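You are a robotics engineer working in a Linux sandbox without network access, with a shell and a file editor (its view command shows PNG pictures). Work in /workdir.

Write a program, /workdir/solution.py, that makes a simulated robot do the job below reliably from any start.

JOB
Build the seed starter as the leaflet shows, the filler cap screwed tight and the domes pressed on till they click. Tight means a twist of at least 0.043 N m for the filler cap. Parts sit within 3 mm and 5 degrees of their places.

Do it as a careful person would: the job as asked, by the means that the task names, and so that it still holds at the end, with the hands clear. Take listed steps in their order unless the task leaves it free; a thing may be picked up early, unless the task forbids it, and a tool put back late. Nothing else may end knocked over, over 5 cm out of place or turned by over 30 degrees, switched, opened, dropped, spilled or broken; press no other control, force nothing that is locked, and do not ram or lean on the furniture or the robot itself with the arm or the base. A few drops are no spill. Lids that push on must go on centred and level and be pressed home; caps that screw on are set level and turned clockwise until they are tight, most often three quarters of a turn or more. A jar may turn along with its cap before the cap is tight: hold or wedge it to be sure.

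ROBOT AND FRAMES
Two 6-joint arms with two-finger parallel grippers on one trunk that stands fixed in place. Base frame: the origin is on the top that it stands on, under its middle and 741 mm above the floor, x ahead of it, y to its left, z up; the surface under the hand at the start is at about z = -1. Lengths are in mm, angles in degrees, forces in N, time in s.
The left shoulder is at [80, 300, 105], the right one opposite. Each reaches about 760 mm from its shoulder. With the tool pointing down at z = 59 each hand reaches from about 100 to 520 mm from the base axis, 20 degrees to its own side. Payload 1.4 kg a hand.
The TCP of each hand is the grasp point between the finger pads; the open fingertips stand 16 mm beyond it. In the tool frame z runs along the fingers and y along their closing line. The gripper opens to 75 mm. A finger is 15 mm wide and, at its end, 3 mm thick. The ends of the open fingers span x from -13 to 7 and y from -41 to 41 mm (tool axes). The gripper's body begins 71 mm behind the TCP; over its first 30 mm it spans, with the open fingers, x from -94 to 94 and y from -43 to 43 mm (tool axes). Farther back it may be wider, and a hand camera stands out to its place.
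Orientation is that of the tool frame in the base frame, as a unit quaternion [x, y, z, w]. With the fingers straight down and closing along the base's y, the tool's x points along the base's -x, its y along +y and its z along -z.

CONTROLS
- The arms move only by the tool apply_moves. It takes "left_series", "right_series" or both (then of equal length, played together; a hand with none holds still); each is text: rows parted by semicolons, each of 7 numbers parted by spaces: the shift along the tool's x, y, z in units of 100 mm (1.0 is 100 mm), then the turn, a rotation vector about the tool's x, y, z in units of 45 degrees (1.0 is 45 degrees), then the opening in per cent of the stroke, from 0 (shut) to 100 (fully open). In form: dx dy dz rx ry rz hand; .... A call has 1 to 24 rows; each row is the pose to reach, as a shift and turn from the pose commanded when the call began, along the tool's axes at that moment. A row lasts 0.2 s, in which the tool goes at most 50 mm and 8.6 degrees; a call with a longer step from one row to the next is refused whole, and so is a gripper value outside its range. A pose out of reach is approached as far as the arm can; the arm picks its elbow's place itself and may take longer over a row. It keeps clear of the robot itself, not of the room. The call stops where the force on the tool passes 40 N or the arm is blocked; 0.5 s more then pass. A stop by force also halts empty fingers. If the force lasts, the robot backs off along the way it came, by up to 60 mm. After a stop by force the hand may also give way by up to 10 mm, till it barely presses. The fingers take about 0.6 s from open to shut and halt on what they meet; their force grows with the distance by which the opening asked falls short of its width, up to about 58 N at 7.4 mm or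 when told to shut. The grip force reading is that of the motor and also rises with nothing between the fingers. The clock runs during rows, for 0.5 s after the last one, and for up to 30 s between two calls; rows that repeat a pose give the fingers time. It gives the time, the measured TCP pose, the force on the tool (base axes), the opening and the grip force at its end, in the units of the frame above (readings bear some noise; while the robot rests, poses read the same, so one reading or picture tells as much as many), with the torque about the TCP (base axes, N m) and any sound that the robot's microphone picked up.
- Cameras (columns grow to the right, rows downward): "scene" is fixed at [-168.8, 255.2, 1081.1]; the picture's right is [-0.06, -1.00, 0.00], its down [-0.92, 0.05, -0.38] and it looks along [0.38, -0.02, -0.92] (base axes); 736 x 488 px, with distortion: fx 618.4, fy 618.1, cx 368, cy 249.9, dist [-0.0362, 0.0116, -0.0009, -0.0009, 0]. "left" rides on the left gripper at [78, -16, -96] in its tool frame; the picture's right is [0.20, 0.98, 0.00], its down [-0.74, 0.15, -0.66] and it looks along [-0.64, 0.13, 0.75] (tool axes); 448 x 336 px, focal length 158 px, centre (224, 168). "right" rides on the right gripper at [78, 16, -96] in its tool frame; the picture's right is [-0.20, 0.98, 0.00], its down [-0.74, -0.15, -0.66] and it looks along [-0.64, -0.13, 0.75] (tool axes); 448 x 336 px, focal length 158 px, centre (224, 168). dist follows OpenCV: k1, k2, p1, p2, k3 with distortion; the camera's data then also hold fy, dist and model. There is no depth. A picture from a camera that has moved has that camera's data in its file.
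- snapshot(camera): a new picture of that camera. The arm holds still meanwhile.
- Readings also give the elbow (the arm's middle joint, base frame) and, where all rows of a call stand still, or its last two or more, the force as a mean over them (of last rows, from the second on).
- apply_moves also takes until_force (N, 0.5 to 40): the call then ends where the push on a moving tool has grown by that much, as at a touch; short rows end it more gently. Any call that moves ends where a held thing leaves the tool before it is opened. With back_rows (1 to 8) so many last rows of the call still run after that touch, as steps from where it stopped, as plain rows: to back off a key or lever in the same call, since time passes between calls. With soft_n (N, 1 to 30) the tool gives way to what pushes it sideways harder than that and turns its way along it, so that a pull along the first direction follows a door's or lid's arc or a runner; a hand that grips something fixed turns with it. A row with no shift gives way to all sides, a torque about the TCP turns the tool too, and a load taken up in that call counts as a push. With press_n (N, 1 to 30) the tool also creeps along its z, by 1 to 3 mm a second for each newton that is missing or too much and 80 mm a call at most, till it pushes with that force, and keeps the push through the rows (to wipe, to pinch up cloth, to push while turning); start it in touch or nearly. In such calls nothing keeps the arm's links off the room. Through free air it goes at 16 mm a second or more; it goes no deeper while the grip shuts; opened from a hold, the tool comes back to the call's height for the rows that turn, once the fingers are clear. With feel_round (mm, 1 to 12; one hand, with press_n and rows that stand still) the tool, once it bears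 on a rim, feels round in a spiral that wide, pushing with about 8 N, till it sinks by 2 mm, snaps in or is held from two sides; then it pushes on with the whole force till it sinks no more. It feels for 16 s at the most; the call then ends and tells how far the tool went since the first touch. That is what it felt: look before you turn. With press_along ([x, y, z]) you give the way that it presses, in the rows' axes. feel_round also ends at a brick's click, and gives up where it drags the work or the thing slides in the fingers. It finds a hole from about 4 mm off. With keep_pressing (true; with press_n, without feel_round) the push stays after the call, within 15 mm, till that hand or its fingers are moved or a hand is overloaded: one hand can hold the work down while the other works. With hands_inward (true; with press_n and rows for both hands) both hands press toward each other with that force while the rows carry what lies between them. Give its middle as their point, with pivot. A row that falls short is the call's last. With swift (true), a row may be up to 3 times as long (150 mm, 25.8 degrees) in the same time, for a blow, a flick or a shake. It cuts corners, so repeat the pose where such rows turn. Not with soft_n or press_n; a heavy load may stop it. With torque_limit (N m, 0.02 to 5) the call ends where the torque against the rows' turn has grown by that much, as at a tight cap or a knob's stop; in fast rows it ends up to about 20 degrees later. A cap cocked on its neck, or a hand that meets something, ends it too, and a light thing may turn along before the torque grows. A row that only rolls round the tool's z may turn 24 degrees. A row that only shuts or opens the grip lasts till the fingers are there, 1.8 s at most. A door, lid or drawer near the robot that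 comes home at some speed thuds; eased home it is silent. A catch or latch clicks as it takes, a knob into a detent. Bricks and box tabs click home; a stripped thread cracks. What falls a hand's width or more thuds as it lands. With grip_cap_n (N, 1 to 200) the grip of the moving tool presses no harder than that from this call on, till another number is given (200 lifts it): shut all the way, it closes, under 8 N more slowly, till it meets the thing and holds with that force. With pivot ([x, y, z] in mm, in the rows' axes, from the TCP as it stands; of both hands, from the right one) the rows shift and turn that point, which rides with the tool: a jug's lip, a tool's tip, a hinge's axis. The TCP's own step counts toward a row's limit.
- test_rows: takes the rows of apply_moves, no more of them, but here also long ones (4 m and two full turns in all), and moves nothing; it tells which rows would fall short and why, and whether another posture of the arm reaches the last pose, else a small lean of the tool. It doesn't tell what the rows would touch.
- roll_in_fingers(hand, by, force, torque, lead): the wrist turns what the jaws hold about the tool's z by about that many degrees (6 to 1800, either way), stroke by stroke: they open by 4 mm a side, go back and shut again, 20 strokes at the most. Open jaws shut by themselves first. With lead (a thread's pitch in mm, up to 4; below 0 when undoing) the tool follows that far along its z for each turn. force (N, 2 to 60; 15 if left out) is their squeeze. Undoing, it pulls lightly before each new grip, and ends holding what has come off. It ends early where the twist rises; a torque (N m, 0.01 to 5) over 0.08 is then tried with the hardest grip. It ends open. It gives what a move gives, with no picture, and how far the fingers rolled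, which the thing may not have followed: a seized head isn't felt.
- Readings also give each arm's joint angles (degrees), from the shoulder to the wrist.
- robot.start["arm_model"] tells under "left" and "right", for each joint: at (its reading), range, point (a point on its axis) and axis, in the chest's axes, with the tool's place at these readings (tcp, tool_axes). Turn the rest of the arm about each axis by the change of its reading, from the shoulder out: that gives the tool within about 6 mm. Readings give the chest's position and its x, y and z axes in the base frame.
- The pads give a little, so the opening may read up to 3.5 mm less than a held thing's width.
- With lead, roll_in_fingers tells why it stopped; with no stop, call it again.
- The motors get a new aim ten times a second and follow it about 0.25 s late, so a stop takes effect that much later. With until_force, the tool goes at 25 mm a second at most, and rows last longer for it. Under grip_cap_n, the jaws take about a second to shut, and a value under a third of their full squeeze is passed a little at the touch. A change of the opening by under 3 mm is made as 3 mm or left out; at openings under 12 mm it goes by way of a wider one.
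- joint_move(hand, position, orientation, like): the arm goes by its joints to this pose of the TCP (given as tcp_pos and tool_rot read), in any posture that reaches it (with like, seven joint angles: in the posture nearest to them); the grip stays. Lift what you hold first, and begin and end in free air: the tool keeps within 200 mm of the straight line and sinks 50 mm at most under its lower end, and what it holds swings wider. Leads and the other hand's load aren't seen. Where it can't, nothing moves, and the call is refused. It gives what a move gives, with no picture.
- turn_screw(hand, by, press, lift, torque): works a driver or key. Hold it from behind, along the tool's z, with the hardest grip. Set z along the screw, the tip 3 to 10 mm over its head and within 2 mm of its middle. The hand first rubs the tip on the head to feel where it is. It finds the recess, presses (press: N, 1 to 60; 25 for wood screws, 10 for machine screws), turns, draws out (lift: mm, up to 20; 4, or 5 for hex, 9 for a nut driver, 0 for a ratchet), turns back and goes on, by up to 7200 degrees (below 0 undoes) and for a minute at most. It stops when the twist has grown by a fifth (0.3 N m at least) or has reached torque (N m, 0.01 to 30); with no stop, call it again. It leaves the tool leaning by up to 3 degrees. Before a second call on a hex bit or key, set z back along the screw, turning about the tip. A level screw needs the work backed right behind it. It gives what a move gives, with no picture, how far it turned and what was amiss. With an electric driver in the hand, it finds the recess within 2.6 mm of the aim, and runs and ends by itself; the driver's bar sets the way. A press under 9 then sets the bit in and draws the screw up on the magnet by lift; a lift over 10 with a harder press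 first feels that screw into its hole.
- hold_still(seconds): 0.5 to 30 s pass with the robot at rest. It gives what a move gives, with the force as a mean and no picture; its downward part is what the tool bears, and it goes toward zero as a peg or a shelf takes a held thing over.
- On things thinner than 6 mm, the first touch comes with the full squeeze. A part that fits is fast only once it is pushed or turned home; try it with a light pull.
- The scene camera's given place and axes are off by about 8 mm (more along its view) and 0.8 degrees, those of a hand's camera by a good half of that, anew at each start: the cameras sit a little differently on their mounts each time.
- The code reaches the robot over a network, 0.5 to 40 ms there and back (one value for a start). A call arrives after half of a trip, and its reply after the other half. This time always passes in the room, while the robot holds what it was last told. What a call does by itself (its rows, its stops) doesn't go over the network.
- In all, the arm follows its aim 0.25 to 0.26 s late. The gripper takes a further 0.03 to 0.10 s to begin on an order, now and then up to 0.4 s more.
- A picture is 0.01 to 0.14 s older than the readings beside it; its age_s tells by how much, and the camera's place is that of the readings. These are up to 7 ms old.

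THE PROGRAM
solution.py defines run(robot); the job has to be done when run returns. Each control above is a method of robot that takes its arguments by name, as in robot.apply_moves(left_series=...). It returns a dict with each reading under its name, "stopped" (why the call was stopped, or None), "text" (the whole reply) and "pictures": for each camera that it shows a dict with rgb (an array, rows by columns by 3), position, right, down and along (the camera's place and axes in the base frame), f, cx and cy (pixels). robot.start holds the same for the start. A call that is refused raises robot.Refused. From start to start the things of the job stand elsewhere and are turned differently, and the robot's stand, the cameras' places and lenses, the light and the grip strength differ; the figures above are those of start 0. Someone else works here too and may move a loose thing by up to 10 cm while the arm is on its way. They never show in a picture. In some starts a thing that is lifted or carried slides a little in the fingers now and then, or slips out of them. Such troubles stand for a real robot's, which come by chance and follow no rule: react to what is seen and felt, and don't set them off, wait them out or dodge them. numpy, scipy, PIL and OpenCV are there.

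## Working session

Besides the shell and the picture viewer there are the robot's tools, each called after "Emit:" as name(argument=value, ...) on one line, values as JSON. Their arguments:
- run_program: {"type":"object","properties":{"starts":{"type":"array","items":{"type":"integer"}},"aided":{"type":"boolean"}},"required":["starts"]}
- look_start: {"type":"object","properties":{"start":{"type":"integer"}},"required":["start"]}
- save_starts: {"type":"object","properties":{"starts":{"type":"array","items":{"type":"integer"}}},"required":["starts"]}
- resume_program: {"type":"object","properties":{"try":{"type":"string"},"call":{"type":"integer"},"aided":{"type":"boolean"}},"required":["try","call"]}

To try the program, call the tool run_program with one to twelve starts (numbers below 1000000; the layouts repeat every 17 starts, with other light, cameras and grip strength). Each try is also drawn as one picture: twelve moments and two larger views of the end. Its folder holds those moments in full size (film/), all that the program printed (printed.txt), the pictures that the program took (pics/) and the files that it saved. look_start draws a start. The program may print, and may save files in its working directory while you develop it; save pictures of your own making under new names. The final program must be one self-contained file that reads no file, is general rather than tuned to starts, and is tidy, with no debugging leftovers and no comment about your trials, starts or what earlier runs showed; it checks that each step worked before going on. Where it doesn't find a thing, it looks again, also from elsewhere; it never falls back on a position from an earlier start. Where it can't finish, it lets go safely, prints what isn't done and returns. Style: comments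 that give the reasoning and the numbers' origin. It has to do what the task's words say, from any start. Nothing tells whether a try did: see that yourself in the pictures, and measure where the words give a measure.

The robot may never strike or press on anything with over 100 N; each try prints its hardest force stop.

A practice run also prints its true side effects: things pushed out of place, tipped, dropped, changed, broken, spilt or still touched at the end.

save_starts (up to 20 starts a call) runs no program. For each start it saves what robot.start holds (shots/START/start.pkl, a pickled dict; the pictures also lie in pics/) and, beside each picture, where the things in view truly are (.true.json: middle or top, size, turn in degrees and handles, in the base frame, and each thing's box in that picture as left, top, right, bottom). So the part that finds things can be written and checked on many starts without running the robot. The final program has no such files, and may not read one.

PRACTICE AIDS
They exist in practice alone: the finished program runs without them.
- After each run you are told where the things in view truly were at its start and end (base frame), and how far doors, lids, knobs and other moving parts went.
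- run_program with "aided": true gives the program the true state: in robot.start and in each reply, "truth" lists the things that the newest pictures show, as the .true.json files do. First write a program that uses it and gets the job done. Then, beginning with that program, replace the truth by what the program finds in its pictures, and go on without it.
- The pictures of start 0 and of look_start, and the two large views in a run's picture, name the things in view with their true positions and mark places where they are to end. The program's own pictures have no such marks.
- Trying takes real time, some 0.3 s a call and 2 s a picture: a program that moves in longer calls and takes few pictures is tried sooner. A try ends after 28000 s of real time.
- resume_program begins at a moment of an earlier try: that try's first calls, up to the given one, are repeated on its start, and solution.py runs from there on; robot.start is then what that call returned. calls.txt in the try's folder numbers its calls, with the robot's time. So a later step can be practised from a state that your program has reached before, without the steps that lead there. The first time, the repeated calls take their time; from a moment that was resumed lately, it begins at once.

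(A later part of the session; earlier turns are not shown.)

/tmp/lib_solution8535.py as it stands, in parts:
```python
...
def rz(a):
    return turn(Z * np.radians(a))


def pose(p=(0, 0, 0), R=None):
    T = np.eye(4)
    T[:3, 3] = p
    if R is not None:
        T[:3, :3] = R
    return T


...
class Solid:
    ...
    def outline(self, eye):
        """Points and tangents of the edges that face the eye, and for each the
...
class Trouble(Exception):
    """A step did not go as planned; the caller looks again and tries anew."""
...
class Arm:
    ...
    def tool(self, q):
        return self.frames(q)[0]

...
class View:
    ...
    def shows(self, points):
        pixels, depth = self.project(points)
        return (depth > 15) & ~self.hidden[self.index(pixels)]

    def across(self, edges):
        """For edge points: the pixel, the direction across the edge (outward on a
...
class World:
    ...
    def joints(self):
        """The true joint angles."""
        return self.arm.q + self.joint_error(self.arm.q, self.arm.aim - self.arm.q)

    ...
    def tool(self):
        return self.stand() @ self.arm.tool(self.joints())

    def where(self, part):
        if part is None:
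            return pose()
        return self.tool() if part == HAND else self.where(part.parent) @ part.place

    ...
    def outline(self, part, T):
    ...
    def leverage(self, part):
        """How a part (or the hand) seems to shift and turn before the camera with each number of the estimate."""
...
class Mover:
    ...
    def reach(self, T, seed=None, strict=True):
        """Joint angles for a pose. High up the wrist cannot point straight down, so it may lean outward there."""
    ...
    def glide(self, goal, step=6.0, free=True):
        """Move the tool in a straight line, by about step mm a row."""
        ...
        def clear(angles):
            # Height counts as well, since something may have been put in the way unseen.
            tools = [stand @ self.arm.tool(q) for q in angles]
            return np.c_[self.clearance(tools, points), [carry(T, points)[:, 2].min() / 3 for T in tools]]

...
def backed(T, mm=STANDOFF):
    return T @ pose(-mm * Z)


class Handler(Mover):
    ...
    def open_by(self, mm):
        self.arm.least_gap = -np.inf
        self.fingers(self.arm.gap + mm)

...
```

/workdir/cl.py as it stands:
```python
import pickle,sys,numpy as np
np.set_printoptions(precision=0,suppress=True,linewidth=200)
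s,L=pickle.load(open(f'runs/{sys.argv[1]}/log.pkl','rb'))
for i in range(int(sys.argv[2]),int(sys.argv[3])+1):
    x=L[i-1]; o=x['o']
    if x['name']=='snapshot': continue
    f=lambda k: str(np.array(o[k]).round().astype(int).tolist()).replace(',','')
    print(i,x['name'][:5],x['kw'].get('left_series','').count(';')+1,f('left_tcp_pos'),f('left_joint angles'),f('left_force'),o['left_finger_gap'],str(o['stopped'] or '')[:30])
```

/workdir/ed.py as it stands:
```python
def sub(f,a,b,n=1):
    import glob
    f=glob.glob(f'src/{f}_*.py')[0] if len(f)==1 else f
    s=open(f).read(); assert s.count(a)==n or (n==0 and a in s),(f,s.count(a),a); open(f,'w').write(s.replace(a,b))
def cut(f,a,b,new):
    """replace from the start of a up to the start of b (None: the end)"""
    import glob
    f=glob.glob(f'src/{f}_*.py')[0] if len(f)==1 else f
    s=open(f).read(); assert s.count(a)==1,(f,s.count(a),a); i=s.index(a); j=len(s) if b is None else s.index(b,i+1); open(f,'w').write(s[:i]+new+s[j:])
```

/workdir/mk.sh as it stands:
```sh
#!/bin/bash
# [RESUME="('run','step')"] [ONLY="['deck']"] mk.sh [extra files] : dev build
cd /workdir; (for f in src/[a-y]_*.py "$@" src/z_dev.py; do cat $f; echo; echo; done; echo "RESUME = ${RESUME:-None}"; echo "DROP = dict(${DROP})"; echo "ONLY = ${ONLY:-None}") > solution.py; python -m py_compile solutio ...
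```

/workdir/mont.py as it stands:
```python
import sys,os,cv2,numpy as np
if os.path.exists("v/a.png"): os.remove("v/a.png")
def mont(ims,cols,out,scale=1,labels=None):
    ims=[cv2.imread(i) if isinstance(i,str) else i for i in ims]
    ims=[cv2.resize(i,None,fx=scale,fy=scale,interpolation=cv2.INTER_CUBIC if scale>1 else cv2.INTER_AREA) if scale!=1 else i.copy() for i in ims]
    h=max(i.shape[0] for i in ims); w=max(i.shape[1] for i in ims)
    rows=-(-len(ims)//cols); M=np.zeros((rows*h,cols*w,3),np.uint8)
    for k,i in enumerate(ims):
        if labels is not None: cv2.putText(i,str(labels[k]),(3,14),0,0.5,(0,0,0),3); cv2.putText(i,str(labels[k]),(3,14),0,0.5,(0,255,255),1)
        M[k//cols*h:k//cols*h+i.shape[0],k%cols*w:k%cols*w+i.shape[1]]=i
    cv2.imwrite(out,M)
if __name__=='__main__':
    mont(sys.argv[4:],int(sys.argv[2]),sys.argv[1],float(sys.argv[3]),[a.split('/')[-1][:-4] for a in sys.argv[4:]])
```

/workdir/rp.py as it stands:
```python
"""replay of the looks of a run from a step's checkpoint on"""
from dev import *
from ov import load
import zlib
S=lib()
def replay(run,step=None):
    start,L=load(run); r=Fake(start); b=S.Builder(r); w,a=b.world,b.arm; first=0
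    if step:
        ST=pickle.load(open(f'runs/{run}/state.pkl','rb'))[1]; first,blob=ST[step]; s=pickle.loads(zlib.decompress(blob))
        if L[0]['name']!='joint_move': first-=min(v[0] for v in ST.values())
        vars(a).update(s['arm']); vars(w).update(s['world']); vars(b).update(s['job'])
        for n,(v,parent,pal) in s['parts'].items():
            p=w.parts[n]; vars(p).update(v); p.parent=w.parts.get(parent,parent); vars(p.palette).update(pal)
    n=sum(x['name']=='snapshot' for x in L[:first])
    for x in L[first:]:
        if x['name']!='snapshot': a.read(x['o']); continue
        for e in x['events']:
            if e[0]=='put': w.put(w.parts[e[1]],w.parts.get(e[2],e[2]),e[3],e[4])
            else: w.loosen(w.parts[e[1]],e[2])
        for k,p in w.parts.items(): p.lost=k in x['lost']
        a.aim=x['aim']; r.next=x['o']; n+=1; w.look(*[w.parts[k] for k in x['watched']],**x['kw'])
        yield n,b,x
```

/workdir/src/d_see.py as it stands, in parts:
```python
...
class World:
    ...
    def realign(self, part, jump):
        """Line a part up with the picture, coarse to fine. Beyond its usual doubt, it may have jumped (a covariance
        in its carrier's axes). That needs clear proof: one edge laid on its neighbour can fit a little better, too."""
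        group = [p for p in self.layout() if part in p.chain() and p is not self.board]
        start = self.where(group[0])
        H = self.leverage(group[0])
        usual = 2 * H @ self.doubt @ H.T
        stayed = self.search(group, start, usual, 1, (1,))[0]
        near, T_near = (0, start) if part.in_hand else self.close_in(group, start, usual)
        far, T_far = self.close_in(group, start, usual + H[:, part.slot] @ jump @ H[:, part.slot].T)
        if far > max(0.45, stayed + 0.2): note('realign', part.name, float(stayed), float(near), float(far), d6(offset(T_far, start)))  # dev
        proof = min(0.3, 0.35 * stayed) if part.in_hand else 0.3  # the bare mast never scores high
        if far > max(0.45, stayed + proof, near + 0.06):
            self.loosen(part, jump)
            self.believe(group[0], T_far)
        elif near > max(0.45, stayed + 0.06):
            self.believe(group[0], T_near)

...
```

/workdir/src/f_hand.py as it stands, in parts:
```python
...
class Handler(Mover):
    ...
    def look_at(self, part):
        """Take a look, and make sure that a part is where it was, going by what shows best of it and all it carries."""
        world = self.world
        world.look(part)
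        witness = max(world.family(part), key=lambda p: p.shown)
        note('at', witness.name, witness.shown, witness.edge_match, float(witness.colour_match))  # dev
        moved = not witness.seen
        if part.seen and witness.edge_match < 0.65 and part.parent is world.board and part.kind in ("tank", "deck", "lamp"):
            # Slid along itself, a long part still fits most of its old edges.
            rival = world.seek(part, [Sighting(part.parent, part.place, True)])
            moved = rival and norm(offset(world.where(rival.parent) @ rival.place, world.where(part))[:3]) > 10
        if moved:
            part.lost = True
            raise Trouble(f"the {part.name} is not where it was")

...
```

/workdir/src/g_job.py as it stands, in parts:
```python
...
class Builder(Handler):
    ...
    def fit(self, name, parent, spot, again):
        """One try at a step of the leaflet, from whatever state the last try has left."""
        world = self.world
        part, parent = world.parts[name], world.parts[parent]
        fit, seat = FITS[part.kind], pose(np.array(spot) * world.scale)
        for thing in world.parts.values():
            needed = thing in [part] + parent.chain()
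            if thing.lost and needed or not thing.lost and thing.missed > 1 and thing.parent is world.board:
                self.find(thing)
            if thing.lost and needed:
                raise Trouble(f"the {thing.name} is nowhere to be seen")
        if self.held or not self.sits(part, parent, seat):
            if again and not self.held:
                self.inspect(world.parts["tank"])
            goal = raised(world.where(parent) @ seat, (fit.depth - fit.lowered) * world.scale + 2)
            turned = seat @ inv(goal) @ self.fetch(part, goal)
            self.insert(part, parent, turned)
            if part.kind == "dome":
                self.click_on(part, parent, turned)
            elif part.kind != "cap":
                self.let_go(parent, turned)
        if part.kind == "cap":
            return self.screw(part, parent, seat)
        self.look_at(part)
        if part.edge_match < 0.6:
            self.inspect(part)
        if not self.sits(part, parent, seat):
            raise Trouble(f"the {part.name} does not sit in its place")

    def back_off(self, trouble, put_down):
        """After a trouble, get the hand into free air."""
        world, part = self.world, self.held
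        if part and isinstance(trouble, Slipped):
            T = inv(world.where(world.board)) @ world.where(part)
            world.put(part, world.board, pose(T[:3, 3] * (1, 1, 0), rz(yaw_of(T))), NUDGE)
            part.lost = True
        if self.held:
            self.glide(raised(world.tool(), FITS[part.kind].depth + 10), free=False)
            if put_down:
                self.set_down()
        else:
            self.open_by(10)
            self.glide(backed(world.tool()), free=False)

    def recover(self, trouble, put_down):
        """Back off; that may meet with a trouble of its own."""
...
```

```bash
cd /workdir && grep -v -E 'guess|settle|touch|slid|half|upright|\] at ' runs/029_start52/notes.txt | cut -c1-170 | head -90
```

```text
[0] ===== mast call 383
[0] grip 40.80 [-47.7  32.7  58.7  69.1  71.3 -41.9]
[3] look#1 0.84 | err [-0.   1.1 -0.1] true 397 615 105 tilt 0 yaw -87
[5] look#2 0.85 | err [-0.1  1.  -0.2] true 397 615 105 tilt 0 yaw -87
[12] look#3 0.87 mast:37/0.76/0.50 | err [ 0.6  0.2 -0.1] true 399 618 155 tilt 1 yaw -87
[12] in hand [-0.3  0.1 -0.8 -0.5 -0.3 -0.3] 18.70
[15] mast: let fall for practice
[16] further the pose is out of reach
[17] further the pose is out of reach
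[18] further the pose is out of reach
[18] ===== mast call 401
[20] look#4 0.85
[20] sighted board [385.7 623.2  97.5] 0 0 True
[22] look#5 0.85
[22] sighted board [385.4 621.9  97.4] 0 0 True
[24] look#6 0.84 orange basket:42/0.68/0.32 | err [ 0.1  0.9 -0.5] true 397 616 105 tilt 0 yaw -87
[27] look#7 0.89 | err [-0.3  0.8 -0.4] true 397 616 105 tilt 0 yaw -87
[27] grip 40.78 [-47.8  32.8  58.5  69.4  71.  -42.6]
[29] look#8 0.85 | err [ 0.8  0.9 -0.4] true 396 616 105 tilt 0 yaw -88
[31] look#9 0.85 | err [-0.2  0.7 -0.3] true 397 616 105 tilt 0 yaw -88
[36] look#10 0.88 mast:40/0.80/0.50 | err [ 0.7 -0.2 -1. ] true 396 614 161 tilt 1 yaw -88
[36] in hand [-0.3  0.4  1.5  0.4 -0.5  0.8] 18.70
[38] look#11 0.89 mast:40/0.84/0.50 | err [ 0.6  0.  -0.8] true 425 429 201 tilt 0 yaw -88
[40] look#12 0.87 mast:40/0.85/0.50 | err [ 0.9  0.2 -0.8] true 409 439 181 tilt 14 yaw -88
[45] look#13 0.85 mast:35/0.80/0.50 | err [ 0.7 -0.3 -0.5] true 425 431 169 tilt 1 yaw -87
[45] probe -7.61 [-5.6 -1.2 -5. ]
[46] lowered 1.08 [4.1 0.9 3.7]
[47] pushed -0.82 [-0.3 -0.7  4.1]
[51] look#14 0.87 | err [-0.5  0.1  0.2] true 427 431 134 tilt 0 yaw -87
[51] sits 0.87 0.28 0.02
[51] ===== lamp call 434
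[51] turn round 40.25 [192.1 475. ] -77.36 0.04 [ 32.8 -28.8  18.5] 12.00
[53] look#15 0.87 | err [ 0.4 -0.2  0.2] true 295 702 21 tilt 0 yaw -177
[55] look#16 0.84 | err [ 0.1 -0.4  0.2] true 295 702 21 tilt 0 yaw -177
[64] realign lamp 0.74 0.00 1.12 [ 2.   0.5 -0.4 -0.   0.6  0.9]
[64] look#17 0.79 lamp:173/0.85/0.67 | err [0.7 0.5 0.1] true 296 702 51 tilt 0 yaw -176
[64] in hand [-0.3 -0.3  1.6  0.5  0.8 -0.8] 38.30
[67] look#18 0.57 lamp:172/0.84/0.60 tank:86/0.23/0.84 deck:75/0.40/0.60 | err [2.  0.5 0.7] true 202 472 39 tilt 2 yaw -78
[71] grip 39.96 [-57.6 -19.  147.2  24.   65.2 -38.8]
[71] route by None
[74] look#19 0.81 | err [ 1.1  0.3 -0.4] true 204 469 21 tilt 0 yaw -78
[76] look#20 0.82 | err [ 0.8  0.4 -0.4] true 204 469 21 tilt 0 yaw -78
[80] realign lamp 0.47 0.00 0.88 [-0.3  0.1  0.9 -0.2  0.8  0.1]
[80] look#21 0.77 lamp:248/0.72/0.61 | err [ 0.9 -0.1 -0.7] true 204 469 48 tilt 1 yaw -78
[80] in hand [0.1 0.1 0.5 0.1 0.  0.1] 27.50
[82] EXTRA apply_moves {'heard': 'thud'}
[83] lamp: let fall for practice
[85] ===== lamp call 468
[87] look#22 0.91
[87] sighted board [226.4 489.6  13.6] 0 10 True
[89] look#23 0.87
[89] sighted board [227.1 489.6  13.6] 0 10 True
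[91] look#24 0.85 | err [ 0.4  0.2 -0.2] true 239 484 21 tilt 0 yaw -77
[93] look#25 0.82 yellow basket:25/0.66/0.22 purple basket:28/0.71/0.17 orange basket:29/0.60/0.25 | err [ 0.1  0.3 -0.2] true 239 484 21 tilt 0 yaw -77
[93] turn round 40.50 [212.4 670.6] -52.36 0.07 [-31.2 -28.8  18.7] 0.00
[95] look#26 0.86 | err [ 0.2  0.3 -0.1] true 239 484 21 tilt 0 yaw -77
[97] look#27 0.85 | err [ 0.2  0.3 -0.1] true 239 484 21 tilt 0 yaw -77
[102] realign lamp 0.58 0.00 1.02 [-0.1  1.3  1.1 -0.4  0.1  0.7]
[102] look#28 0.78 lamp:207/0.86/0.68 | err [ 1.1  0.3 -0.3] true 237 483 46 tilt 0 yaw -77
[102] in hand [ 0.  -0.1 -0.9  0.8  0.4 -0.5] 38.30
[104] look#29 0.84 lamp:208/0.84/0.64 | err [0.6 1.1 0.5] true 221 665 36 tilt 1 yaw -53
[108] grip 40.47 [-69.2  18.7 110.7  17.8  72.3 -26.6]
[111] look#30 0.72 | err [ 0.6  1.6 -0.1] true 224 661 21 tilt 0 yaw -53
[113] realign board 0.64 0.93 0.93 [ 0.  -0.7  0.9 -0.  -0.2 -0.2]
[113] look#31 0.71 | err [ 0.7  1.9 -0.1] true 224 661 21 tilt 0 yaw -53
[121] look#32 0.70 lamp:249/0.74/0.62 | err [ 0.3  1.6 -0.3] true 222 656 42 tilt 1 yaw -52
[121] in hand [-0.  -1.  -0.7  0.2  0.1 -0.4] 27.50
[124] realign lamp 0.17 0.00 0.92 [-2.3  0.1 -2.9  0.1  2.6  0.3]
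[124] look#33 0.72 lamp:249/0.81/0.62 | err [-1.3  0.3 -0.2] true 395 422 255 tilt 12 yaw -88
[137] look#34 0.64 lamp:248/0.78/0.63 tank:22/0.45/0.61 deck:44/0.34/0.69 | err [-1.1  0.2 -0.9] true 386 430 230 tilt 4 yaw -87
[137] probe -17.53 [3.5 1.7 4. ]
[138] lowered 5.56 [2.8 1.4 7.3]
[139] pushed 5.00 [-3.9 -1.2  7.9]
[141] pushed -5.13 [-0.6 -0.2  6.1]
[146] realign board 0.46 0.67 0.70 [-2.9  0.8 -1.  -0.2 -0.3 -0.6]
[146] look#35 0.80 | err [1.2 0.2 1.1] true 386 429 220 tilt 3 yaw -87
[146] sits 0.77 1.22 0.03
```

```bash
cd /workdir && DROP="mast=0.3,lamp=0.6" RESUME="('027_start52','mast')" ./mk.sh
```

```text
(no output)
```

Emit:
resume_program(try="027_start52", call=383, aided=true)

```text
start 52: the program ran to its end; ended at 900 s after 83 calls; force stops 0; side effects: none; picture: runs/030_start52/film.png
truly, at the start (base frame, mm): mini pump middle [202.0, 606.0, 39.0], turned -87.0 degrees; pod deck middle [222.0, 422.0, 23.0], turned -87.0 degrees; yellow pod basket middle [219.0, 241.0, 36.0], turned -87.0 degrees; peat pellet middle [311.0, 245.0, 36.0], turned -87.0 degrees; purple pod basket middle [222.0, 177.0, 36.0], turned -87.0 degrees; peat pellet middle [314.0, 181.0, 36.0], turned -87.0 degrees; orange pod basket middle [225.0, 113.0, 36.0], turned -87.0 degrees; peat pellet middle [317.0, 117.0, 36.0], turned -87.0 degrees; lamp mast middle [397.0, 615.0, 105.0], turned -87.0 degrees; lamp head middle [295.0, 702.0, 21.0], turned -177.0 degrees; filler cap middle [289.0, 610.0, 15.0], turned -87.0 degrees; pod dome middle [404.0, 250.0, 23.0], turned -87.0 degrees; pod dome middle [407.0, 185.0, 23.0], turned -87.0 degrees; pod dome middle [410.0, 121.0, 23.0], turned -87.0 degrees; planter tank middle [373.0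, 429.0, 44.0], turned -87.0 degrees; potting board middle [308.0, 426.0, 24.0], turned -87.0 degrees
truly, at the end (base frame, mm): pod deck middle [362.0, 428.0, 90.0], turned -88.0 degrees; yellow pod basket middle [358.0, 514.0, 74.0], turned -153.0 degrees; peat pellet middle [359.0, 513.0, 79.0], turned -36.0 degrees; orange pod basket middle [363.0, 392.0, 74.0], turned 2.0 degrees; peat pellet middle [362.0, 392.0, 79.0], turned -25.0 degrees; lamp mast middle [320.0, 598.0, 105.0], turned 126.0 degrees; lamp head middle [295.0, 702.0, 21.0], turned -177.0 degrees; filler cap middle [365.0, 335.0, 101.0], turned 67.0 degrees; pod dome middle [358.0, 514.0, 110.0], turned 76.0 degrees; pod dome middle [361.0, 454.0, 110.0], turned -28.0 degrees; pod dome middle [363.0, 392.0, 110.0], turned 15.0 degrees; linen napkin middle [353.0, -94.0, 16.0], its own corners [[374.0, -79.0, -1.0], [395.0, -175.0, 2.0], [415.0, -169.0, 20.0], [359.0, 40.0, -1.0]], 28% lying open; potting board middle [308.0, 426.0, 24.0], turned -87.0 degrees; guest tray leaflet middle [602.0, -111.0, 132.0], turned -87.0 degrees; planter tank middle [373.0, 429.0, 44.0], turned -87.0 degrees; seed starter leaflet middle [588.0, 374.0, 132.0], turned -87.0 degrees
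mast: let fall for practice
mast: the tank is not where it was
mast: the tank is not where it was
mast: the tank is not where it was
mast: the tank is not where it was
mast: the tank is not where it was
Not fitted: mast, lamp
83 calls 26 pics 264 s cpu 33
```

```bash
cd /workdir && grep -v -E 'guess|settle|touch|slid|half|upright|\] at ' runs/030_start52/notes.txt | cut -c1-150 | head -70
```

```text
[0] ===== mast call 383
[0] grip 40.80 [-47.7  32.7  58.7  69.1  71.3 -41.9]
[3] look#1 0.84 | err [ 0.   1.  -0.1] true 397 615 105 tilt 0 yaw -87
[5] look#2 0.85 | err [ 0.   0.9 -0.1] true 397 615 105 tilt 0 yaw -87
[14] look#3 0.88 mast:39/0.80/0.50 | err [ 0.  -0.  -0.5] true 398 617 156 tilt 0 yaw -86
[14] in hand [-0.2  0.1  0.3  0.2  0.2  0.4] 18.50
[16] EXTRA apply_moves {'heard': 'thud'}
[17] mast: let fall for practice
[18] further the pose is out of reach
[19] further the pose is out of reach
[20] further the pose is out of reach
[20] ===== mast call 403
[22] look#4 0.89
[22] sighted board [277.6 587.4  -7.3] 89 -1 False
[24] look#5 0.86
[24] sighted board [287.4 585.6  -6.6] 88 -1 False
[26] look#6 0.88
[26] sighted board [290.7 579.6   5.9] 89 -1 True
[28] look#7 0.87
[28] sighted board [290.5 580.7   5.9] 89 -1 True
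[30] look#8 0.84 orange basket:43/0.68/0.30 | err [ 0.2  1.4 -1. ] true 302 574 14 tilt 90 yaw -89
[33] look#9 0.88 | err [ 0.2  1.2 -1. ] true 302 574 14 tilt 90 yaw -89
[33] grip 31.82 [-78.7  11.  129.   33.   60.1 104.2]
[37] look#10 0.85 | err [-0.  1. -1.] true 302 574 14 tilt 90 yaw -89
[39] look#11 0.84 | err [-0.2  1.  -1. ] true 302 574 14 tilt 90 yaw -89
[43] look#12 0.83 mast:48/0.87/0.50 | err [ 0.7  0.5 -1.4] true 301 573 63 tilt 89 yaw -89
[43] in hand [-0.1  1.   0.8  0.1  0.2  0.1] 18.70
[46] look#13 0.72 mast:48/0.72/0.50 | err [-2.4  0.2 -0.9] true 428 430 197 tilt 1 yaw 92
[46] mast: the tank is not where it was
[47] ===== mast call 430
[49] look#14 0.73 mast:48/0.89/0.50 | err [-13.3   4.2   2.7] true 352 417 178 tilt 41 yaw 114
[49] sighted board [361.2 434.2  36.4] 0 0 True
[51] look#15 0.77 mast:48/0.81/0.50 | err [-12.1   6.3   3.3] true 346 452 170 tilt 51 yaw 54
[51] sighted board [361.4 434.5  36.4] 0 0 True
[53] look#16 0.78 mast:48/0.78/0.50 | err [-1.4  0.2 -0.4] true 429 431 201 tilt 2 yaw 92
[53] mast: the tank is not where it was
[54] ===== mast call 437
[56] look#17 0.73 mast:48/0.89/0.50 | err [-13.2   5.4   2.1] true 351 420 180 tilt 41 yaw 114
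[56] sighted board [361.4 434.3  36.4] 0 0 True
[58] look#18 0.76 mast:48/0.82/0.50 | err [-12.5   6.3   2.6] true 352 453 172 tilt 51 yaw 55
[58] sighted board [361.1 434.5  36.4] 0 0 True
[60] look#19 0.78 mast:48/0.78/0.50 | err [-0.9  0.5 -0.1] true 427 431 200 tilt 2 yaw 92
[60] mast: the tank is not where it was
[61] ===== mast call 444
[63] look#20 0.74 mast:48/0.90/0.50 | err [-13.2   5.    2.1] true 350 418 179 tilt 41 yaw 114
[63] sighted board [361.5 434.   36.4] 0 0 True
[65] look#21 0.77 mast:48/0.84/0.50 | err [-12.4   6.4   2.9] true 349 452 171 tilt 51 yaw 54
[65] sighted board [361.1 434.3  36.4] 0 0 True
[67] look#22 0.77 mast:48/0.77/0.50 | err [-0.9  0.2  0.5] true 427 431 200 tilt 2 yaw 92
[67] mast: the tank is not where it was
[68] ===== mast call 451
[70] look#23 0.73 mast:48/0.90/0.50 | err [-12.9   4.4   2.4] true 350 419 179 tilt 41 yaw 114
[70] sighted board [360.9 434.   36.4] 0 0 True
[72] look#24 0.76 mast:48/0.84/0.50 | err [-11.2   6.2   2.9] true 346 452 170 tilt 52 yaw 54
[72] sighted board [360.8 434.3  36.4] 0 0 True
[74] look#25 0.78 mast:48/0.78/0.50 | err [-0.5  0.3  1.1] true 427 432 197 tilt 1 yaw 92
[74] mast: the tank is not where it was
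[77] look#26 0.77 mast:48/0.69/0.50 | err [-11.9   5.9   5.2] true 314 594 120 tilt 1 yaw 127
```

```bash
cd /workdir && grep -E '\] at ' runs/030_start52/notes.txt | cut -c1-150 | sed -n 5,7p; python ov.py 030_start52 13-14 -z 1.4 -k 2
```

```text
[37] at mast 64.95 0.91 0.50
[39] at mast 70.45 0.90 0.50
[46] at tank 0.00 0.00 0.00
```

View /workdir/v/a.png

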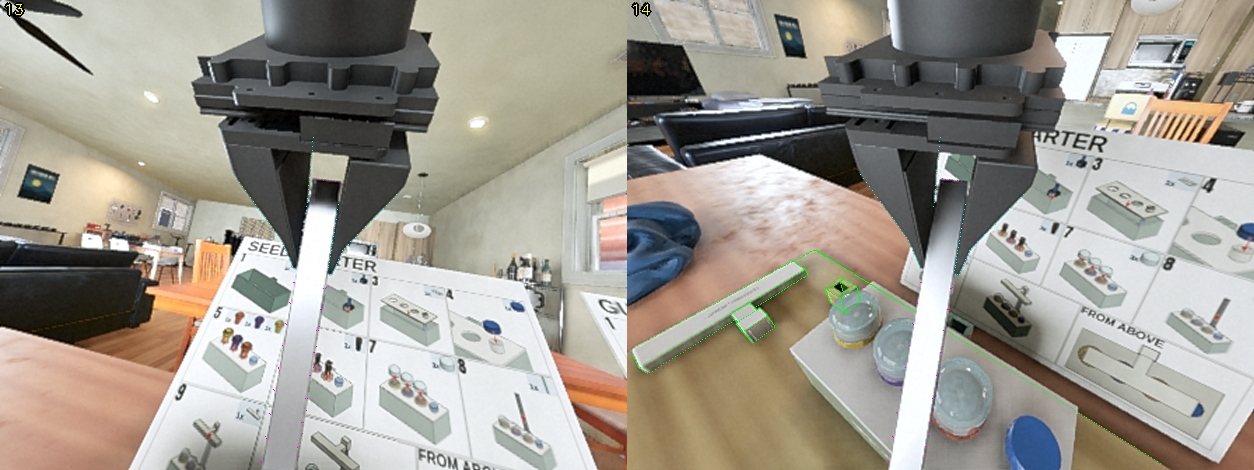

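```bash
cd /workdir && cat > /tmp/e.py <<'EOF'
from ed import *
sub('f','''        moved = not witness.seen
''','''        if self.held and witness.shown < 10:
            return  # the way the hand holds its load leaves the part out of the picture
        moved = not witness.seen
''')
sub('g','''            self.open_by(10)
            self.glide(backed(world.tool()), free=False)
''','''            self.open_by(10)
            if self.reach(backed(world.tool()), world.joints(), strict=False) is not None:
                self.glide(backed(world.tool()), free=False)
''')
EOF
PYTHONPATH=. python /tmp/e.py && DROP="mast=0.3,lamp=0.6" RESUME="('027_start52','mast')" ./mk.sh
```

```text
(no output)
```

Emit:
resume_program(try="027_start52", call=383, aided=true)

```text
start 52: the program ran to its end; ended at 1096 s after 165 calls; force stops 0; side effects: none; picture: runs/031_start52/film.png
truly, at the start (base frame, mm): mini pump middle [202.0, 606.0, 39.0], turned -87.0 degrees; pod deck middle [222.0, 422.0, 23.0], turned -87.0 degrees; yellow pod basket middle [219.0, 241.0, 36.0], turned -87.0 degrees; peat pellet middle [311.0, 245.0, 36.0], turned -87.0 degrees; purple pod basket middle [222.0, 177.0, 36.0], turned -87.0 degrees; peat pellet middle [314.0, 181.0, 36.0], turned -87.0 degrees; orange pod basket middle [225.0, 113.0, 36.0], turned -87.0 degrees; peat pellet middle [317.0, 117.0, 36.0], turned -87.0 degrees; lamp mast middle [397.0, 615.0, 105.0], turned -87.0 degrees; lamp head middle [295.0, 702.0, 21.0], turned -177.0 degrees; filler cap middle [289.0, 610.0, 15.0], turned -87.0 degrees; pod dome middle [404.0, 250.0, 23.0], turned -87.0 degrees; pod dome middle [407.0, 185.0, 23.0], turned -87.0 degrees; pod dome middle [410.0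, 121.0, 23.0], turned -87.0 degrees; planter tank middle [373.0, 429.0, 44.0], turned -87.0 degrees; potting board middle [308.0, 426.0, 24.0], turned -87.0 degrees
truly, at the end (base frame, mm): pod deck middle [362.0, 428.0, 90.0], turned -88.0 degrees; yellow pod basket middle [358.0, 514.0, 74.0], turned -153.0 degrees; peat pellet middle [359.0, 513.0, 79.0], turned -36.0 degrees; purple pod basket middle [362.0, 454.0, 74.0], turned 48.0 degrees; peat pellet middle [361.0, 454.0, 79.0], turned -27.0 degrees; orange pod basket middle [363.0, 392.0, 74.0], turned 2.0 degrees; peat pellet middle [362.0, 392.0, 79.0], turned -25.0 degrees; lamp mast middle [427.0, 431.0, 134.0], turned 93.0 degrees; lamp head middle [295.0, 702.0, 21.0], turned -177.0 degrees; filler cap middle [366.0, 335.0, 101.0], turned 67.0 degrees; pod dome middle [358.0, 514.0, 110.0], turned 76.0 degrees; pod dome middle [362.0, 454.0, 110.0], turned -28.0 degrees; pod dome middle [363.0, 392.0, 110.0], turned 15.0 degrees; linen napkin middle [353.0, -94.0, 16.0], its own corners [[374.0, -79.0, -1.0], [395.0, -175.0, 2.0], [415.0, -169.0, 20.0], [359.0, 40.0, -1.0]], 28% lying open; potting board middle [308.0, 426.0, 24.0], turned -87.0 degrees; guest tray leaflet middle [602.0, -111.0, 132.0], turned -87.0 degrees
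mast: let fall for practice
lamp: there is no way to take the lamp
lamp: there is no way to take the lamp
lamp: there is no way to take the lamp
lamp: there is no way to take the lamp
lamp: there is no way to take the lamp
lamp: there is no way to take the lamp
Not fitted: lamp
165 calls 45 pics 547 s cpu 59
```

```bash
cd /workdir && grep -v -E 'guess|settle|touch|slid|half|upright|\] at ' runs/031_start52/notes.txt | cut -c1-150 | tail -n +8 | head -90
```

```text
[16] mast: let fall for practice
[17] ===== mast call 400
[19] look#4 0.88
[19] sighted board [307.4 578.6   5.8] 89 1 True
[21] look#5 0.89
[21] sighted board [287.7 576.5   5.9] 89 1 True
[23] look#6 0.87
[23] sighted board [286.9 577.2   5.9] 89 1 True
[25] look#7 0.84 orange basket:43/0.67/0.34 | err [-0.2  0.8 -1. ] true 299 571 14 tilt 90 yaw -86
[28] look#8 0.86 | err [-0.3  0.7 -1. ] true 299 571 14 tilt 90 yaw -86
[28] grip 29.90 [-78.8   7.9 132.9  30.4  60.6 107.8]
[32] look#9 0.85 | err [-0.5  0.5 -1. ] true 299 571 14 tilt 90 yaw -86
[34] look#10 0.84 | err [-0.5  0.5 -1. ] true 299 571 14 tilt 90 yaw -86
[38] look#11 0.82 mast:48/0.88/0.50 | err [-0.  -0.1 -0.3] true 298 571 63 tilt 89 yaw -86
[38] in hand [-0.1  0.5  0.3  0.  -0.   0.1] 18.70
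[41] look#12 0.76 mast:48/0.76/0.50 | err [-0.3 -0.2 -0.9] true 424 428 198 tilt 0 yaw 92
[43] realign board 0.54 0.76 0.77 [-1.4 -0.3  0.4  0.  -0.   0.6]
[43] look#13 0.83 mast:48/0.84/0.50 | err [-0.1 -0.1 -0.8] true 409 439 180 tilt 14 yaw 92
[53] look#14 0.82 mast:48/0.81/0.50 | err [ 0.2 -0.2 -0.4] true 426 432 174 tilt 1 yaw 92
[53] probe -2.40 [-5.6 -0.7  1.3]
[56] look#15 0.77 mast:48/0.78/0.50 | err [-0.4  0.3 -1. ] true 408 439 179 tilt 14 yaw 92
[63] look#16 0.75 mast:48/0.75/0.50 | err [-0.2  0.6 -0.3] true 430 434 176 tilt 2 yaw 92
[63] probe -0.26 [-2.9 -2.4 -2.2]
[66] look#17 0.82 mast:48/0.82/0.50 | err [ 0.1  0.5 -0.2] true 411 439 181 tilt 14 yaw 91
[72] look#18 0.77 mast:48/0.77/0.50 | err [-0.2  0.7 -0.5] true 432 433 176 tilt 2 yaw 92
[72] probe -0.44 [-3.5 -1.8 -2.1]
[75] look#19 0.80 mast:48/0.80/0.50 | err [-0.2  0.1 -0.5] true 407 439 181 tilt 14 yaw 92
[82] look#20 0.79 mast:48/0.78/0.50 | err [-0.1 -0.2 -0.6] true 425 432 175 tilt 2 yaw 92
[82] probe -1.66 [-5.9 -1.4 -1.2]
[85] look#21 0.80 mast:48/0.79/0.50 | err [-0.6 -0.3 -1.1] true 409 441 181 tilt 15 yaw 92
[91] look#22 0.74 mast:48/0.74/0.50 | err [-1.  -0.1 -1.1] true 432 435 177 tilt 3 yaw 92
[91] probe -0.04 [-4.8 -1.2 -1.7]
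[94] look#23 0.81 mast:48/0.81/0.50 | err [-0.7 -0.  -0.6] true 410 437 180 tilt 15 yaw 92
[100] look#24 0.81 mast:48/0.78/0.50 | err [-0.4  0.3 -0.1] true 427 431 163 tilt 0 yaw 93
[100] probe -13.16 [-4.3 -1.2 -3.5]
[101] lowered 0.52 [2.2 1.5 2.6]
[102] pushed -0.18 [1.  0.9 9.7]
[106] look#25 0.83 | err [-0.4  1.1  0. ] true 427 431 134 tilt 0 yaw 93
[106] sits 0.86 0.56 0.03
[106] ===== lamp call 489
[106] lamp: there is no way to take the lamp
[108] ===== lamp call 491
[110] look#26 0.93
[110] sighted board [283.1 708.5  13.8] 0 -89 True
[112] look#27 0.84
[112] sighted board [283.4 708.   13.8] 0 -90 True
[115] look#28 0.87 | err [-0.4  0.4  0.1] true 295 702 21 tilt 0 yaw -177
[117] look#29 0.82 yellow basket:24/0.65/0.16 purple basket:29/0.73/0.11 orange basket:27/0.57/0.17 | err [-0.5  0.4  0.1] true 295 702 21 tilt 0 yaw 
[117] lamp: there is no way to take the lamp
[119] ===== lamp call 502
[121] look#30 0.93
[121] sighted board [283.5 709.3  12.9] 1 -89 False
[123] look#31 0.86
[123] sighted board [283.5 707.8  13.9] 0 -90 True
[126] look#32 0.87 | err [-0.4  0.4  0.2] true 295 702 21 tilt 0 yaw -177
[128] look#33 0.81 yellow basket:23/0.57/0.15 purple basket:28/0.76/0.14 orange basket:28/0.59/0.28 | err [-0.4  0.4  0.2] true 295 702 21 tilt 0 yaw 
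[128] lamp: there is no way to take the lamp
[130] ===== lamp call 513
[132] realign board 0.19 0.26 0.55 [-8.1  3.9  0.8 -0.1  0.2 -5.1]
[132] look#34 0.39
[132] sighted board [283.5 709.3  12.8] 1 -87 False
[134] realign board 0.38 1.04 1.04 [-1.6 -1.5  1.  -0.2 -0.1  1.8]
[134] look#35 0.81
[134] sighted board [285.3 707.7  14.1] 0 -89 True
[137] look#36 0.86 | err [-0.2  0.3  0.3] true 295 702 21 tilt 0 yaw -177
[139] look#37 0.81 yellow basket:23/0.65/0.17 purple basket:29/0.74/0.18 orange basket:28/0.56/0.17 | err [-0.2  0.2  0.3] true 295 702 21 tilt 0 yaw 
[139] lamp: there is no way to take the lamp
[141] ===== lamp call 524
[143] look#38 0.92
[143] sighted board [284.8 708.8  14. ] 0 -89 True
[145] look#39 0.86
[145] sighted board [284.3 707.7  14.1] 0 -89 True
[148] look#40 0.87 | err [0.  0.3 0.2] true 295 702 21 tilt 0 yaw -177
[150] look#41 0.82 yellow basket:24/0.61/0.13 purple basket:28/0.75/0.11 orange basket:29/0.57/0.12 | err [-0.1  0.3  0.2] true 295 702 21 tilt 0 yaw 
[150] lamp: there is no way to take the lamp
[152] ===== lamp call 535
[154] look#42 0.92
[154] sighted board [283.9 708.4  14. ] 0 -90 True
[156] look#43 0.87
[156] sighted board [283.5 707.8  14. ] 0 -90 True
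[159] look#44 0.88 | err [-0.1  0.2  0.1] true 295 702 21 tilt 0 yaw -177
[161] look#45 0.82 yellow basket:24/0.69/0.20 purple basket:29/0.74/0.16 orange basket:28/0.57/0.11 | err [-0.2  0.3  0.2] true 295 702 21 tilt 0 yaw 
[161] lamp: there is no way to take the lamp
```

```bash
cd /workdir && python cl.py 031_start52 119 121; python cl.py 031_start52 128 133; sed -n 1,30p ov.py | head -40; python ov.py 031_start52 34-35 -z 1.4 -k 2
```

```text
119 apply 11 [362 434 316] [-34 -2 0 68 86 86 96] [1 -1 -2] 74.6 
120 apply 24 [273 677 123] [-61 22 0 80 53 91 6] [1 0 2] 74.6 
129 apply 3 [377 438 272] [-32 3 0 71 86 87 98] [-2 -2 -4] 74.6 
130 apply 11 [364 433 315] [-33 -2 0 68 86 86 97] [1 0 -1] 74.6 
131 apply 24 [272 675 122] [-61 22 0 80 54 91 6] [1 0 2] 74.6 
133 apply 24 [292 721 136] [-66 38 0 53 79 90 100] [-2 -4 -2] 74.6 
"""ov.py RUN n n n [-z scale] [-c x0,y0,x1,y1] [-raw] [-k cols]: overlays of looks"""
import sys,glob,pickle,cv2,numpy as np
from mont import mont
def load(run): return pickle.load(open(glob.glob(f'runs/{run}*/log.pkl' if '_' not in run else f'runs/{run}/log.pkl')[0],'rb'))
if __name__=='__main__':
    a=sys.argv[1:]
    def opt(k,d):
        if k in a: i=a.index(k); v=a[i+1]; del a[i:i+2]; return v
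        return d
    z=float(opt('-z',1)); c=list(map(int,opt('-c','0,0,448,336').split(','))); raw='-raw' in a and not a.remove('-raw')
    cols=int(opt('-k',max(1,int(1400/((c[2]-c[0])*z)))))
    V=[x for x in load(a[0])[1] if x['name']=='snapshot']; ims=[]; ns=[]
    for n in a[1:]: ns+=list(range(int(n.split('-')[0]),int(n.split('-')[-1])+1))
    ns=[n for n in ns if n<=len(V)]
    for n in ns:
        x=V[n-1]; im=list(x['o']['pictures'].values())[0]['rgb'][::-1,::-1,::-1][c[1]:c[3],c[0]:c[2]]
        im=cv2.resize(np.ascontiguousarray(im),None,fx=z,fy=z,interpolation=cv2.INTER_CUBIC)
        im=np.clip(255*(im/255.)**0.8,0,255).astype('u1')
        if 'px' in x and not raw:
            for p,s in zip((np.array([447,335])-x['px']-c[:2]+.5)*z-.5,x['state']):
                if abs(p).max()<3000: cv2.circle(im,tuple(np.round(p).astype(int).tolist()),int(z>=3),[(0,0,255),(0,255,0),(255,0,255),(255,255,0)][s],-1)
        ims.append(im)
    mont(ims,min(cols,len(ims)),'v/a.png',1,ns)
```

View /workdir/v/a.png

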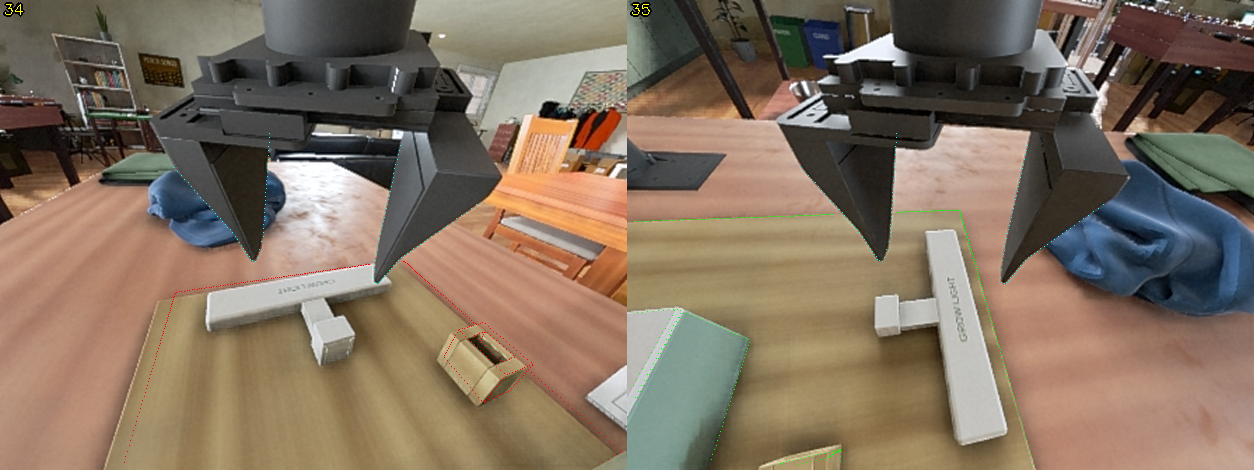

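```bash
cd /workdir && cat > /tmp/t.py <<'EOF'
from rp import *
import sys
W=S.World; _bf=W.best_fit; cur=[]
def bf(w,edges,owner,lk,origin,doubt,tries,blurs):
    if tries==1:
        wt=w.view.across(edges)[3]; cur.append((len(lk),len(edges),round(float((wt*w.view.shows(edges[:,0])).sum()))))
    return _bf(w,edges,owner,lk,origin,doubt,tries,blurs)
W.best_fit=bf
G=[]; S.note=lambda *a: G.append(a)
for n,b,x in replay(sys.argv[1],sys.argv[2]):
    print(n,cur[:1],[(g[1],round(g[2],2),round(g[3],2),round(g[4],2)) for g in G if g[0]=='realign'],end='; '); cur.clear(); G.clear()
EOF
./mk.sh; PYTHONPATH=.:$PYTHONPATH python /tmp/t.py 031_start52 mast
```

```text
1 [(15, 312, 215)] []; 2 [(15, 298, 219)] []; 3 [(14, 227, 149)] []; 4 [(14, 297, 173)] []; 5 [(14, 302, 132)] []; 6 [(14, 324, 184)] []; 7 [(15, 297, 133)] []; 8 [(15, 269, 166)] []; 9 [(15, 452, 333)] []; 10 [(15, 429, 308)] []; 11 [(14, 364, 268)] []; 12 [(1, 81, 48)] []; 13 [(14, 68, 40)] [('board', 0.54, 0.76, 0.79)]; 14 [(14, 56, 17)] []; 15 [(14, 73, 47)] []; 16 [(14, 31, 0)] []; 17 [(14, 59, 25)] []; 18 [(14, 28, 0)] []; 19 [(14, 68, 32)] []; 20 [(14, 56, 14)] []; 21 [(14, 65, 30)] []; 22 [(14, 27, 0)] []; 23 [(14, 65, 35)] []; 24 [(14, 95, 45)] []; 25 [(15, 145, 100)] []; 26 [(14, 29, 0)] []; 27 [(14, 155, 107)] []; 28 [(15, 377, 191)] []; 29 [(15, 340, 137)] []; 30 [(14, 42, 1)] []; 31 [(14, 159, 112)] []; 32 [(15, 382, 194)] []; 33 [(15, 340, 136)] []; 34 [(14, 63, 3)] [('board', 0.19, 0.26, 0.56)]; 35 [(14, 137, 93)] [('board', 0.43, 1.03, 1.04)]; 36 [(15, 380, 193)] [('board', 0.77, 1.02, 1.01)]; 37 [(15, 344, 138)] []; 38 [(14, 41, 1)] []; 39 [(14, 150, 102)] []; 40 [(15, 382, 196)] []; 41 [(15, 335, 134)] []; 42 [(14, 49, 1)] []; 43 [(14, 153, 105)] []; 44 [(15, 384, 197)] []; 45 [(15, 341, 136)] [];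 
```

```bash
cd /workdir && cat > /tmp/e.py <<'EOF'
from ed import *
sub('d','''        start = self.where(group[0])
        H = self.leverage(group[0])
''','''        if sum(self.view.shows(self.outline(p, self.where(p))[:, 0]).sum() for p in group) < 30:
            return  # scraps at the picture's rim would fit anywhere
        start = self.where(group[0])
        H = self.leverage(group[0])
''')
sub('g','''            raise Trouble(f"the {part.name} does not sit in its place")
''','''            raise Trouble(f"the {part.name} does not sit in its place")
        if part.kind == "mast" and part.place[0, 0] < 0:
            part.place = part.place @ pose(R=rz(180))  # it looks the same so, and its axes say where the lamp points
''')
EOF
PYTHONPATH=. python /tmp/e.py && ./mk.sh && PYTHONPATH=.:$PYTHONPATH python /tmp/t.py 031_start52 mast | tr ';' '\n' | sed -n '12,16p;33,36p';  DROP="mast=0.45,lamp=0.6" RESUME="('027_start52','mast')" ./mk.sh
```

```text
 12 [(1, 81, 48)] []
 13 [(14, 68, 40)] [('board', 0.54, 0.76, 0.79)]
 14 [(1, 81, 48)] []
 15 [(14, 73, 47)] []
 16 [(1, 81, 48)] []
 33 [(15, 340, 136)] []
 34 [] []
 35 [(14, 153, 105)] []
 36 [(15, 384, 195)] []
```

Emit:
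resume_program(try="027_start52", call=383, aided=true)

```text
start 52: the program ran to its end; ended at 969 s after 119 calls; force stops 0; side effects: none; picture: runs/032_start52/film.png
truly, at the start (base frame, mm): mini pump middle [202.0, 606.0, 39.0], turned -87.0 degrees; pod deck middle [222.0, 422.0, 23.0], turned -87.0 degrees; yellow pod basket middle [219.0, 241.0, 36.0], turned -87.0 degrees; peat pellet middle [311.0, 245.0, 36.0], turned -87.0 degrees; purple pod basket middle [222.0, 177.0, 36.0], turned -87.0 degrees; peat pellet middle [314.0, 181.0, 36.0], turned -87.0 degrees; orange pod basket middle [225.0, 113.0, 36.0], turned -87.0 degrees; peat pellet middle [317.0, 117.0, 36.0], turned -87.0 degrees; lamp mast middle [397.0, 615.0, 105.0], turned -87.0 degrees; lamp head middle [295.0, 702.0, 21.0], turned -177.0 degrees; filler cap middle [289.0, 610.0, 15.0], turned -87.0 degrees; pod dome middle [404.0, 250.0, 23.0], turned -87.0 degrees; pod dome middle [407.0, 185.0, 23.0], turned -87.0 degrees; pod dome middle [410.0, 121.0, 23.0], turned -87.0 degrees; planter tank middle [373.0, 429.0, 44.0], turned -87.0 degrees; potting board middle [308.0, 426.0, 24.0], turned -87.0 degrees
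truly, at the end (base frame, mm): pod deck middle [362.0, 428.0, 90.0], turned -88.0 degrees; yellow pod basket middle [358.0, 513.0, 74.0], turned -154.0 degrees; peat pellet middle [359.0, 512.0, 79.0], turned -37.0 degrees; purple pod basket middle [362.0, 454.0, 74.0], turned 48.0 degrees; peat pellet middle [361.0, 454.0, 79.0], turned -27.0 degrees; orange pod basket middle [363.0, 392.0, 74.0], turned 2.0 degrees; peat pellet middle [362.0, 392.0, 79.0], turned -25.0 degrees; lamp mast middle [425.0, 516.0, 78.0], turned -84.0 degrees; lamp head middle [295.0, 702.0, 21.0], turned -177.0 degrees; filler cap middle [365.0, 335.0, 101.0], turned 67.0 degrees; pod dome middle [358.0, 513.0, 110.0], turned 76.0 degrees; pod dome middle [362.0, 454.0, 110.0], turned -28.0 degrees; pod dome middle [363.0, 392.0, 110.0], turned 15.0 degrees; linen napkin middle [353.0, -94.0, 16.0], its own corners [[374.0, -79.0, -1.0], [395.0, -175.0, 2.0], [415.0, -169.0, 20.0], [359.0, 40.0, -1.0]], 28% lying open; potting board middle [308.0, 426.0, 24.0], turned -87.0 degrees; guest tray leaflet middle [602.0, -111.0, 132.0], turned -87.0 degrees
mast: let fall for practice
mast: there is no way to take the mast
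mast: there is no way to take the mast
mast: there is no way to take the mast
mast: there is no way to take the mast
mast: the fingers have closed to 0 mm, not 12 mm
Not fitted: mast, lamp
119 calls 42 pics 300 s cpu 67
```

```bash
cd /workdir && grep -v -E 'guess|settle|touch|slid|half|upright|\] at ' runs/032_start52/notes.txt | cut -c1-130 | tail -n +8 | head -90
```

```text
[15] mast: let fall for practice
[17] ===== mast call 400
[19] look#4 0.86
[21] look#5 0.87
[23] look#6 0.80 yellow basket:48/0.69/0.21 purple basket:26/0.86/0.26
[23] sighted board [413.6 527.8  75. ] 38 -2 False
[25] look#7 0.87
[25] sighted board [411.3 529.5  71.3] 36 0 False
[27] look#8 0.84 orange basket:42/0.70/0.24 | err [ 0.4 -1.4  0. ] true 423 527 79 tilt 37 yaw -88
[30] look#9 0.88 orange basket:44/0.85/0.31 | err [ 0.6 -1.4 -0.1] true 423 527 79 tilt 37 yaw -88
[30] mast: there is no way to take the mast
[32] ===== mast call 415
[34] look#10 0.82 yellow basket:37/0.94/0.29
[34] sighted board [413.  530.9  69.2] 37 0 False
[36] look#11 0.88
[36] sighted board [411.8 533.9  68.7] 36 2 False
[38] look#12 0.85 | err [-0.2  1.6 -1.7] true 423 527 79 tilt 37 yaw -88
[41] look#13 0.87 | err [ 0.1  1.4 -1.6] true 423 527 79 tilt 37 yaw -88
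[41] mast: there is no way to take the mast
[43] ===== mast call 426
[45] look#14 0.87
[45] sighted board [410.  533.7  74.5] 37 2 False
[47] look#15 0.88
[47] sighted deck [284.5 442.9  87.2] 89 -66 True
[49] look#16 0.87
[51] look#17 0.81 yellow basket:50/0.78/0.32
[51] sighted board [395.8 580.2  49.3] 34 6 False
[53] look#18 0.89
[53] sighted board [400.8 578.2  44.2] 31 11 False
[55] look#19 0.88
[55] sighted board [414.7 531.2  67.3] 36 3 False
[57] look#20 0.87
[57] sighted board [405.4 547.1  72.5] 35 7 False
[59] look#21 0.88
[59] sighted board [410.1 530.4  71.2] 36 1 False
[61] look#22 0.84 | err [ 0.3 -0.4 -0.1] true 423 527 79 tilt 37 yaw -88
[64] look#23 0.88 | err [ 0.5 -0.6 -0.1] true 423 527 79 tilt 37 yaw -88
[64] mast: there is no way to take the mast
[66] ===== mast call 449
[68] look#24 0.84
[68] sighted board [400.4 512.4  46.3] 27 -4 False
[70] look#25 0.87
[70] sighted board [415.2 531.5  63.9] 37 0 False
[72] look#26 0.87
[72] sighted board [414.4 539.8  63.3] 36 1 False
[74] look#27 0.88
[74] sighted board [414.4 540.7  66.7] 36 3 False
[76] look#28 0.87
[78] look#29 0.80 yellow basket:49/0.75/0.21
[78] sighted board [412.8 532.8  69.5] 37 0 False
[80] look#30 0.84 | err [ 1.1  0.5 -1.2] true 423 527 79 tilt 37 yaw -88
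[83] look#31 0.87 | err [ 1.   0.3 -0.7] true 423 527 79 tilt 37 yaw -88
[83] mast: there is no way to take the mast
[85] ===== mast call 468
[87] look#32 0.82
[87] sighted board [381.8 483.2  45.4] 30 -7 False
[90] look#33 0.81 yellow basket:32/0.78/0.26 orange basket:32/0.69/0.24
[90] sighted board [411.6 534.8  68.8] 37 -2 False
[92] look#34 0.88
[92] sighted board [409.8 545.6  66.4] 35 6 False
[94] look#35 0.87
[96] look#36 0.87
[98] look#37 0.80 purple basket:27/0.77/0.29
[98] sighted board [393.9 578.8  51.6] 33 9 False
[100] look#38 0.88
[100] sighted board [397.3 579.5  49.3] 32 12 False
[102] look#39 0.81 mast:24/0.37/0.50 | err [-14.8  47.5 -21.5] true 423 527 79 tilt 37 yaw -88
[105] look#40 0.87 | err [-15.5  47.6 -21.3] true 423 527 79 tilt 37 yaw -88
[105] grip 29.05 [-54.3  34.2  72.9  69.5  62.   40. ]
[108] realign mast 0.19 0.47 0.65 [ -6.5 -12.8  -5.4   0.6   2.1  -3. ]
[108] look#41 0.82 | err [-19.3  34.9 -20.9] true 423 527 79 tilt 37 yaw -88
[110] realign mast 0.45 0.70 0.69 [ 0.2  0.   3.1 -0.8 -0.  -1.3]
[110] look#42 0.80 | err [-19.   35.2 -20.6] true 423 527 79 tilt 37 yaw -88
[115] mast: the fingers have closed to 0 mm, not 12 mm
```

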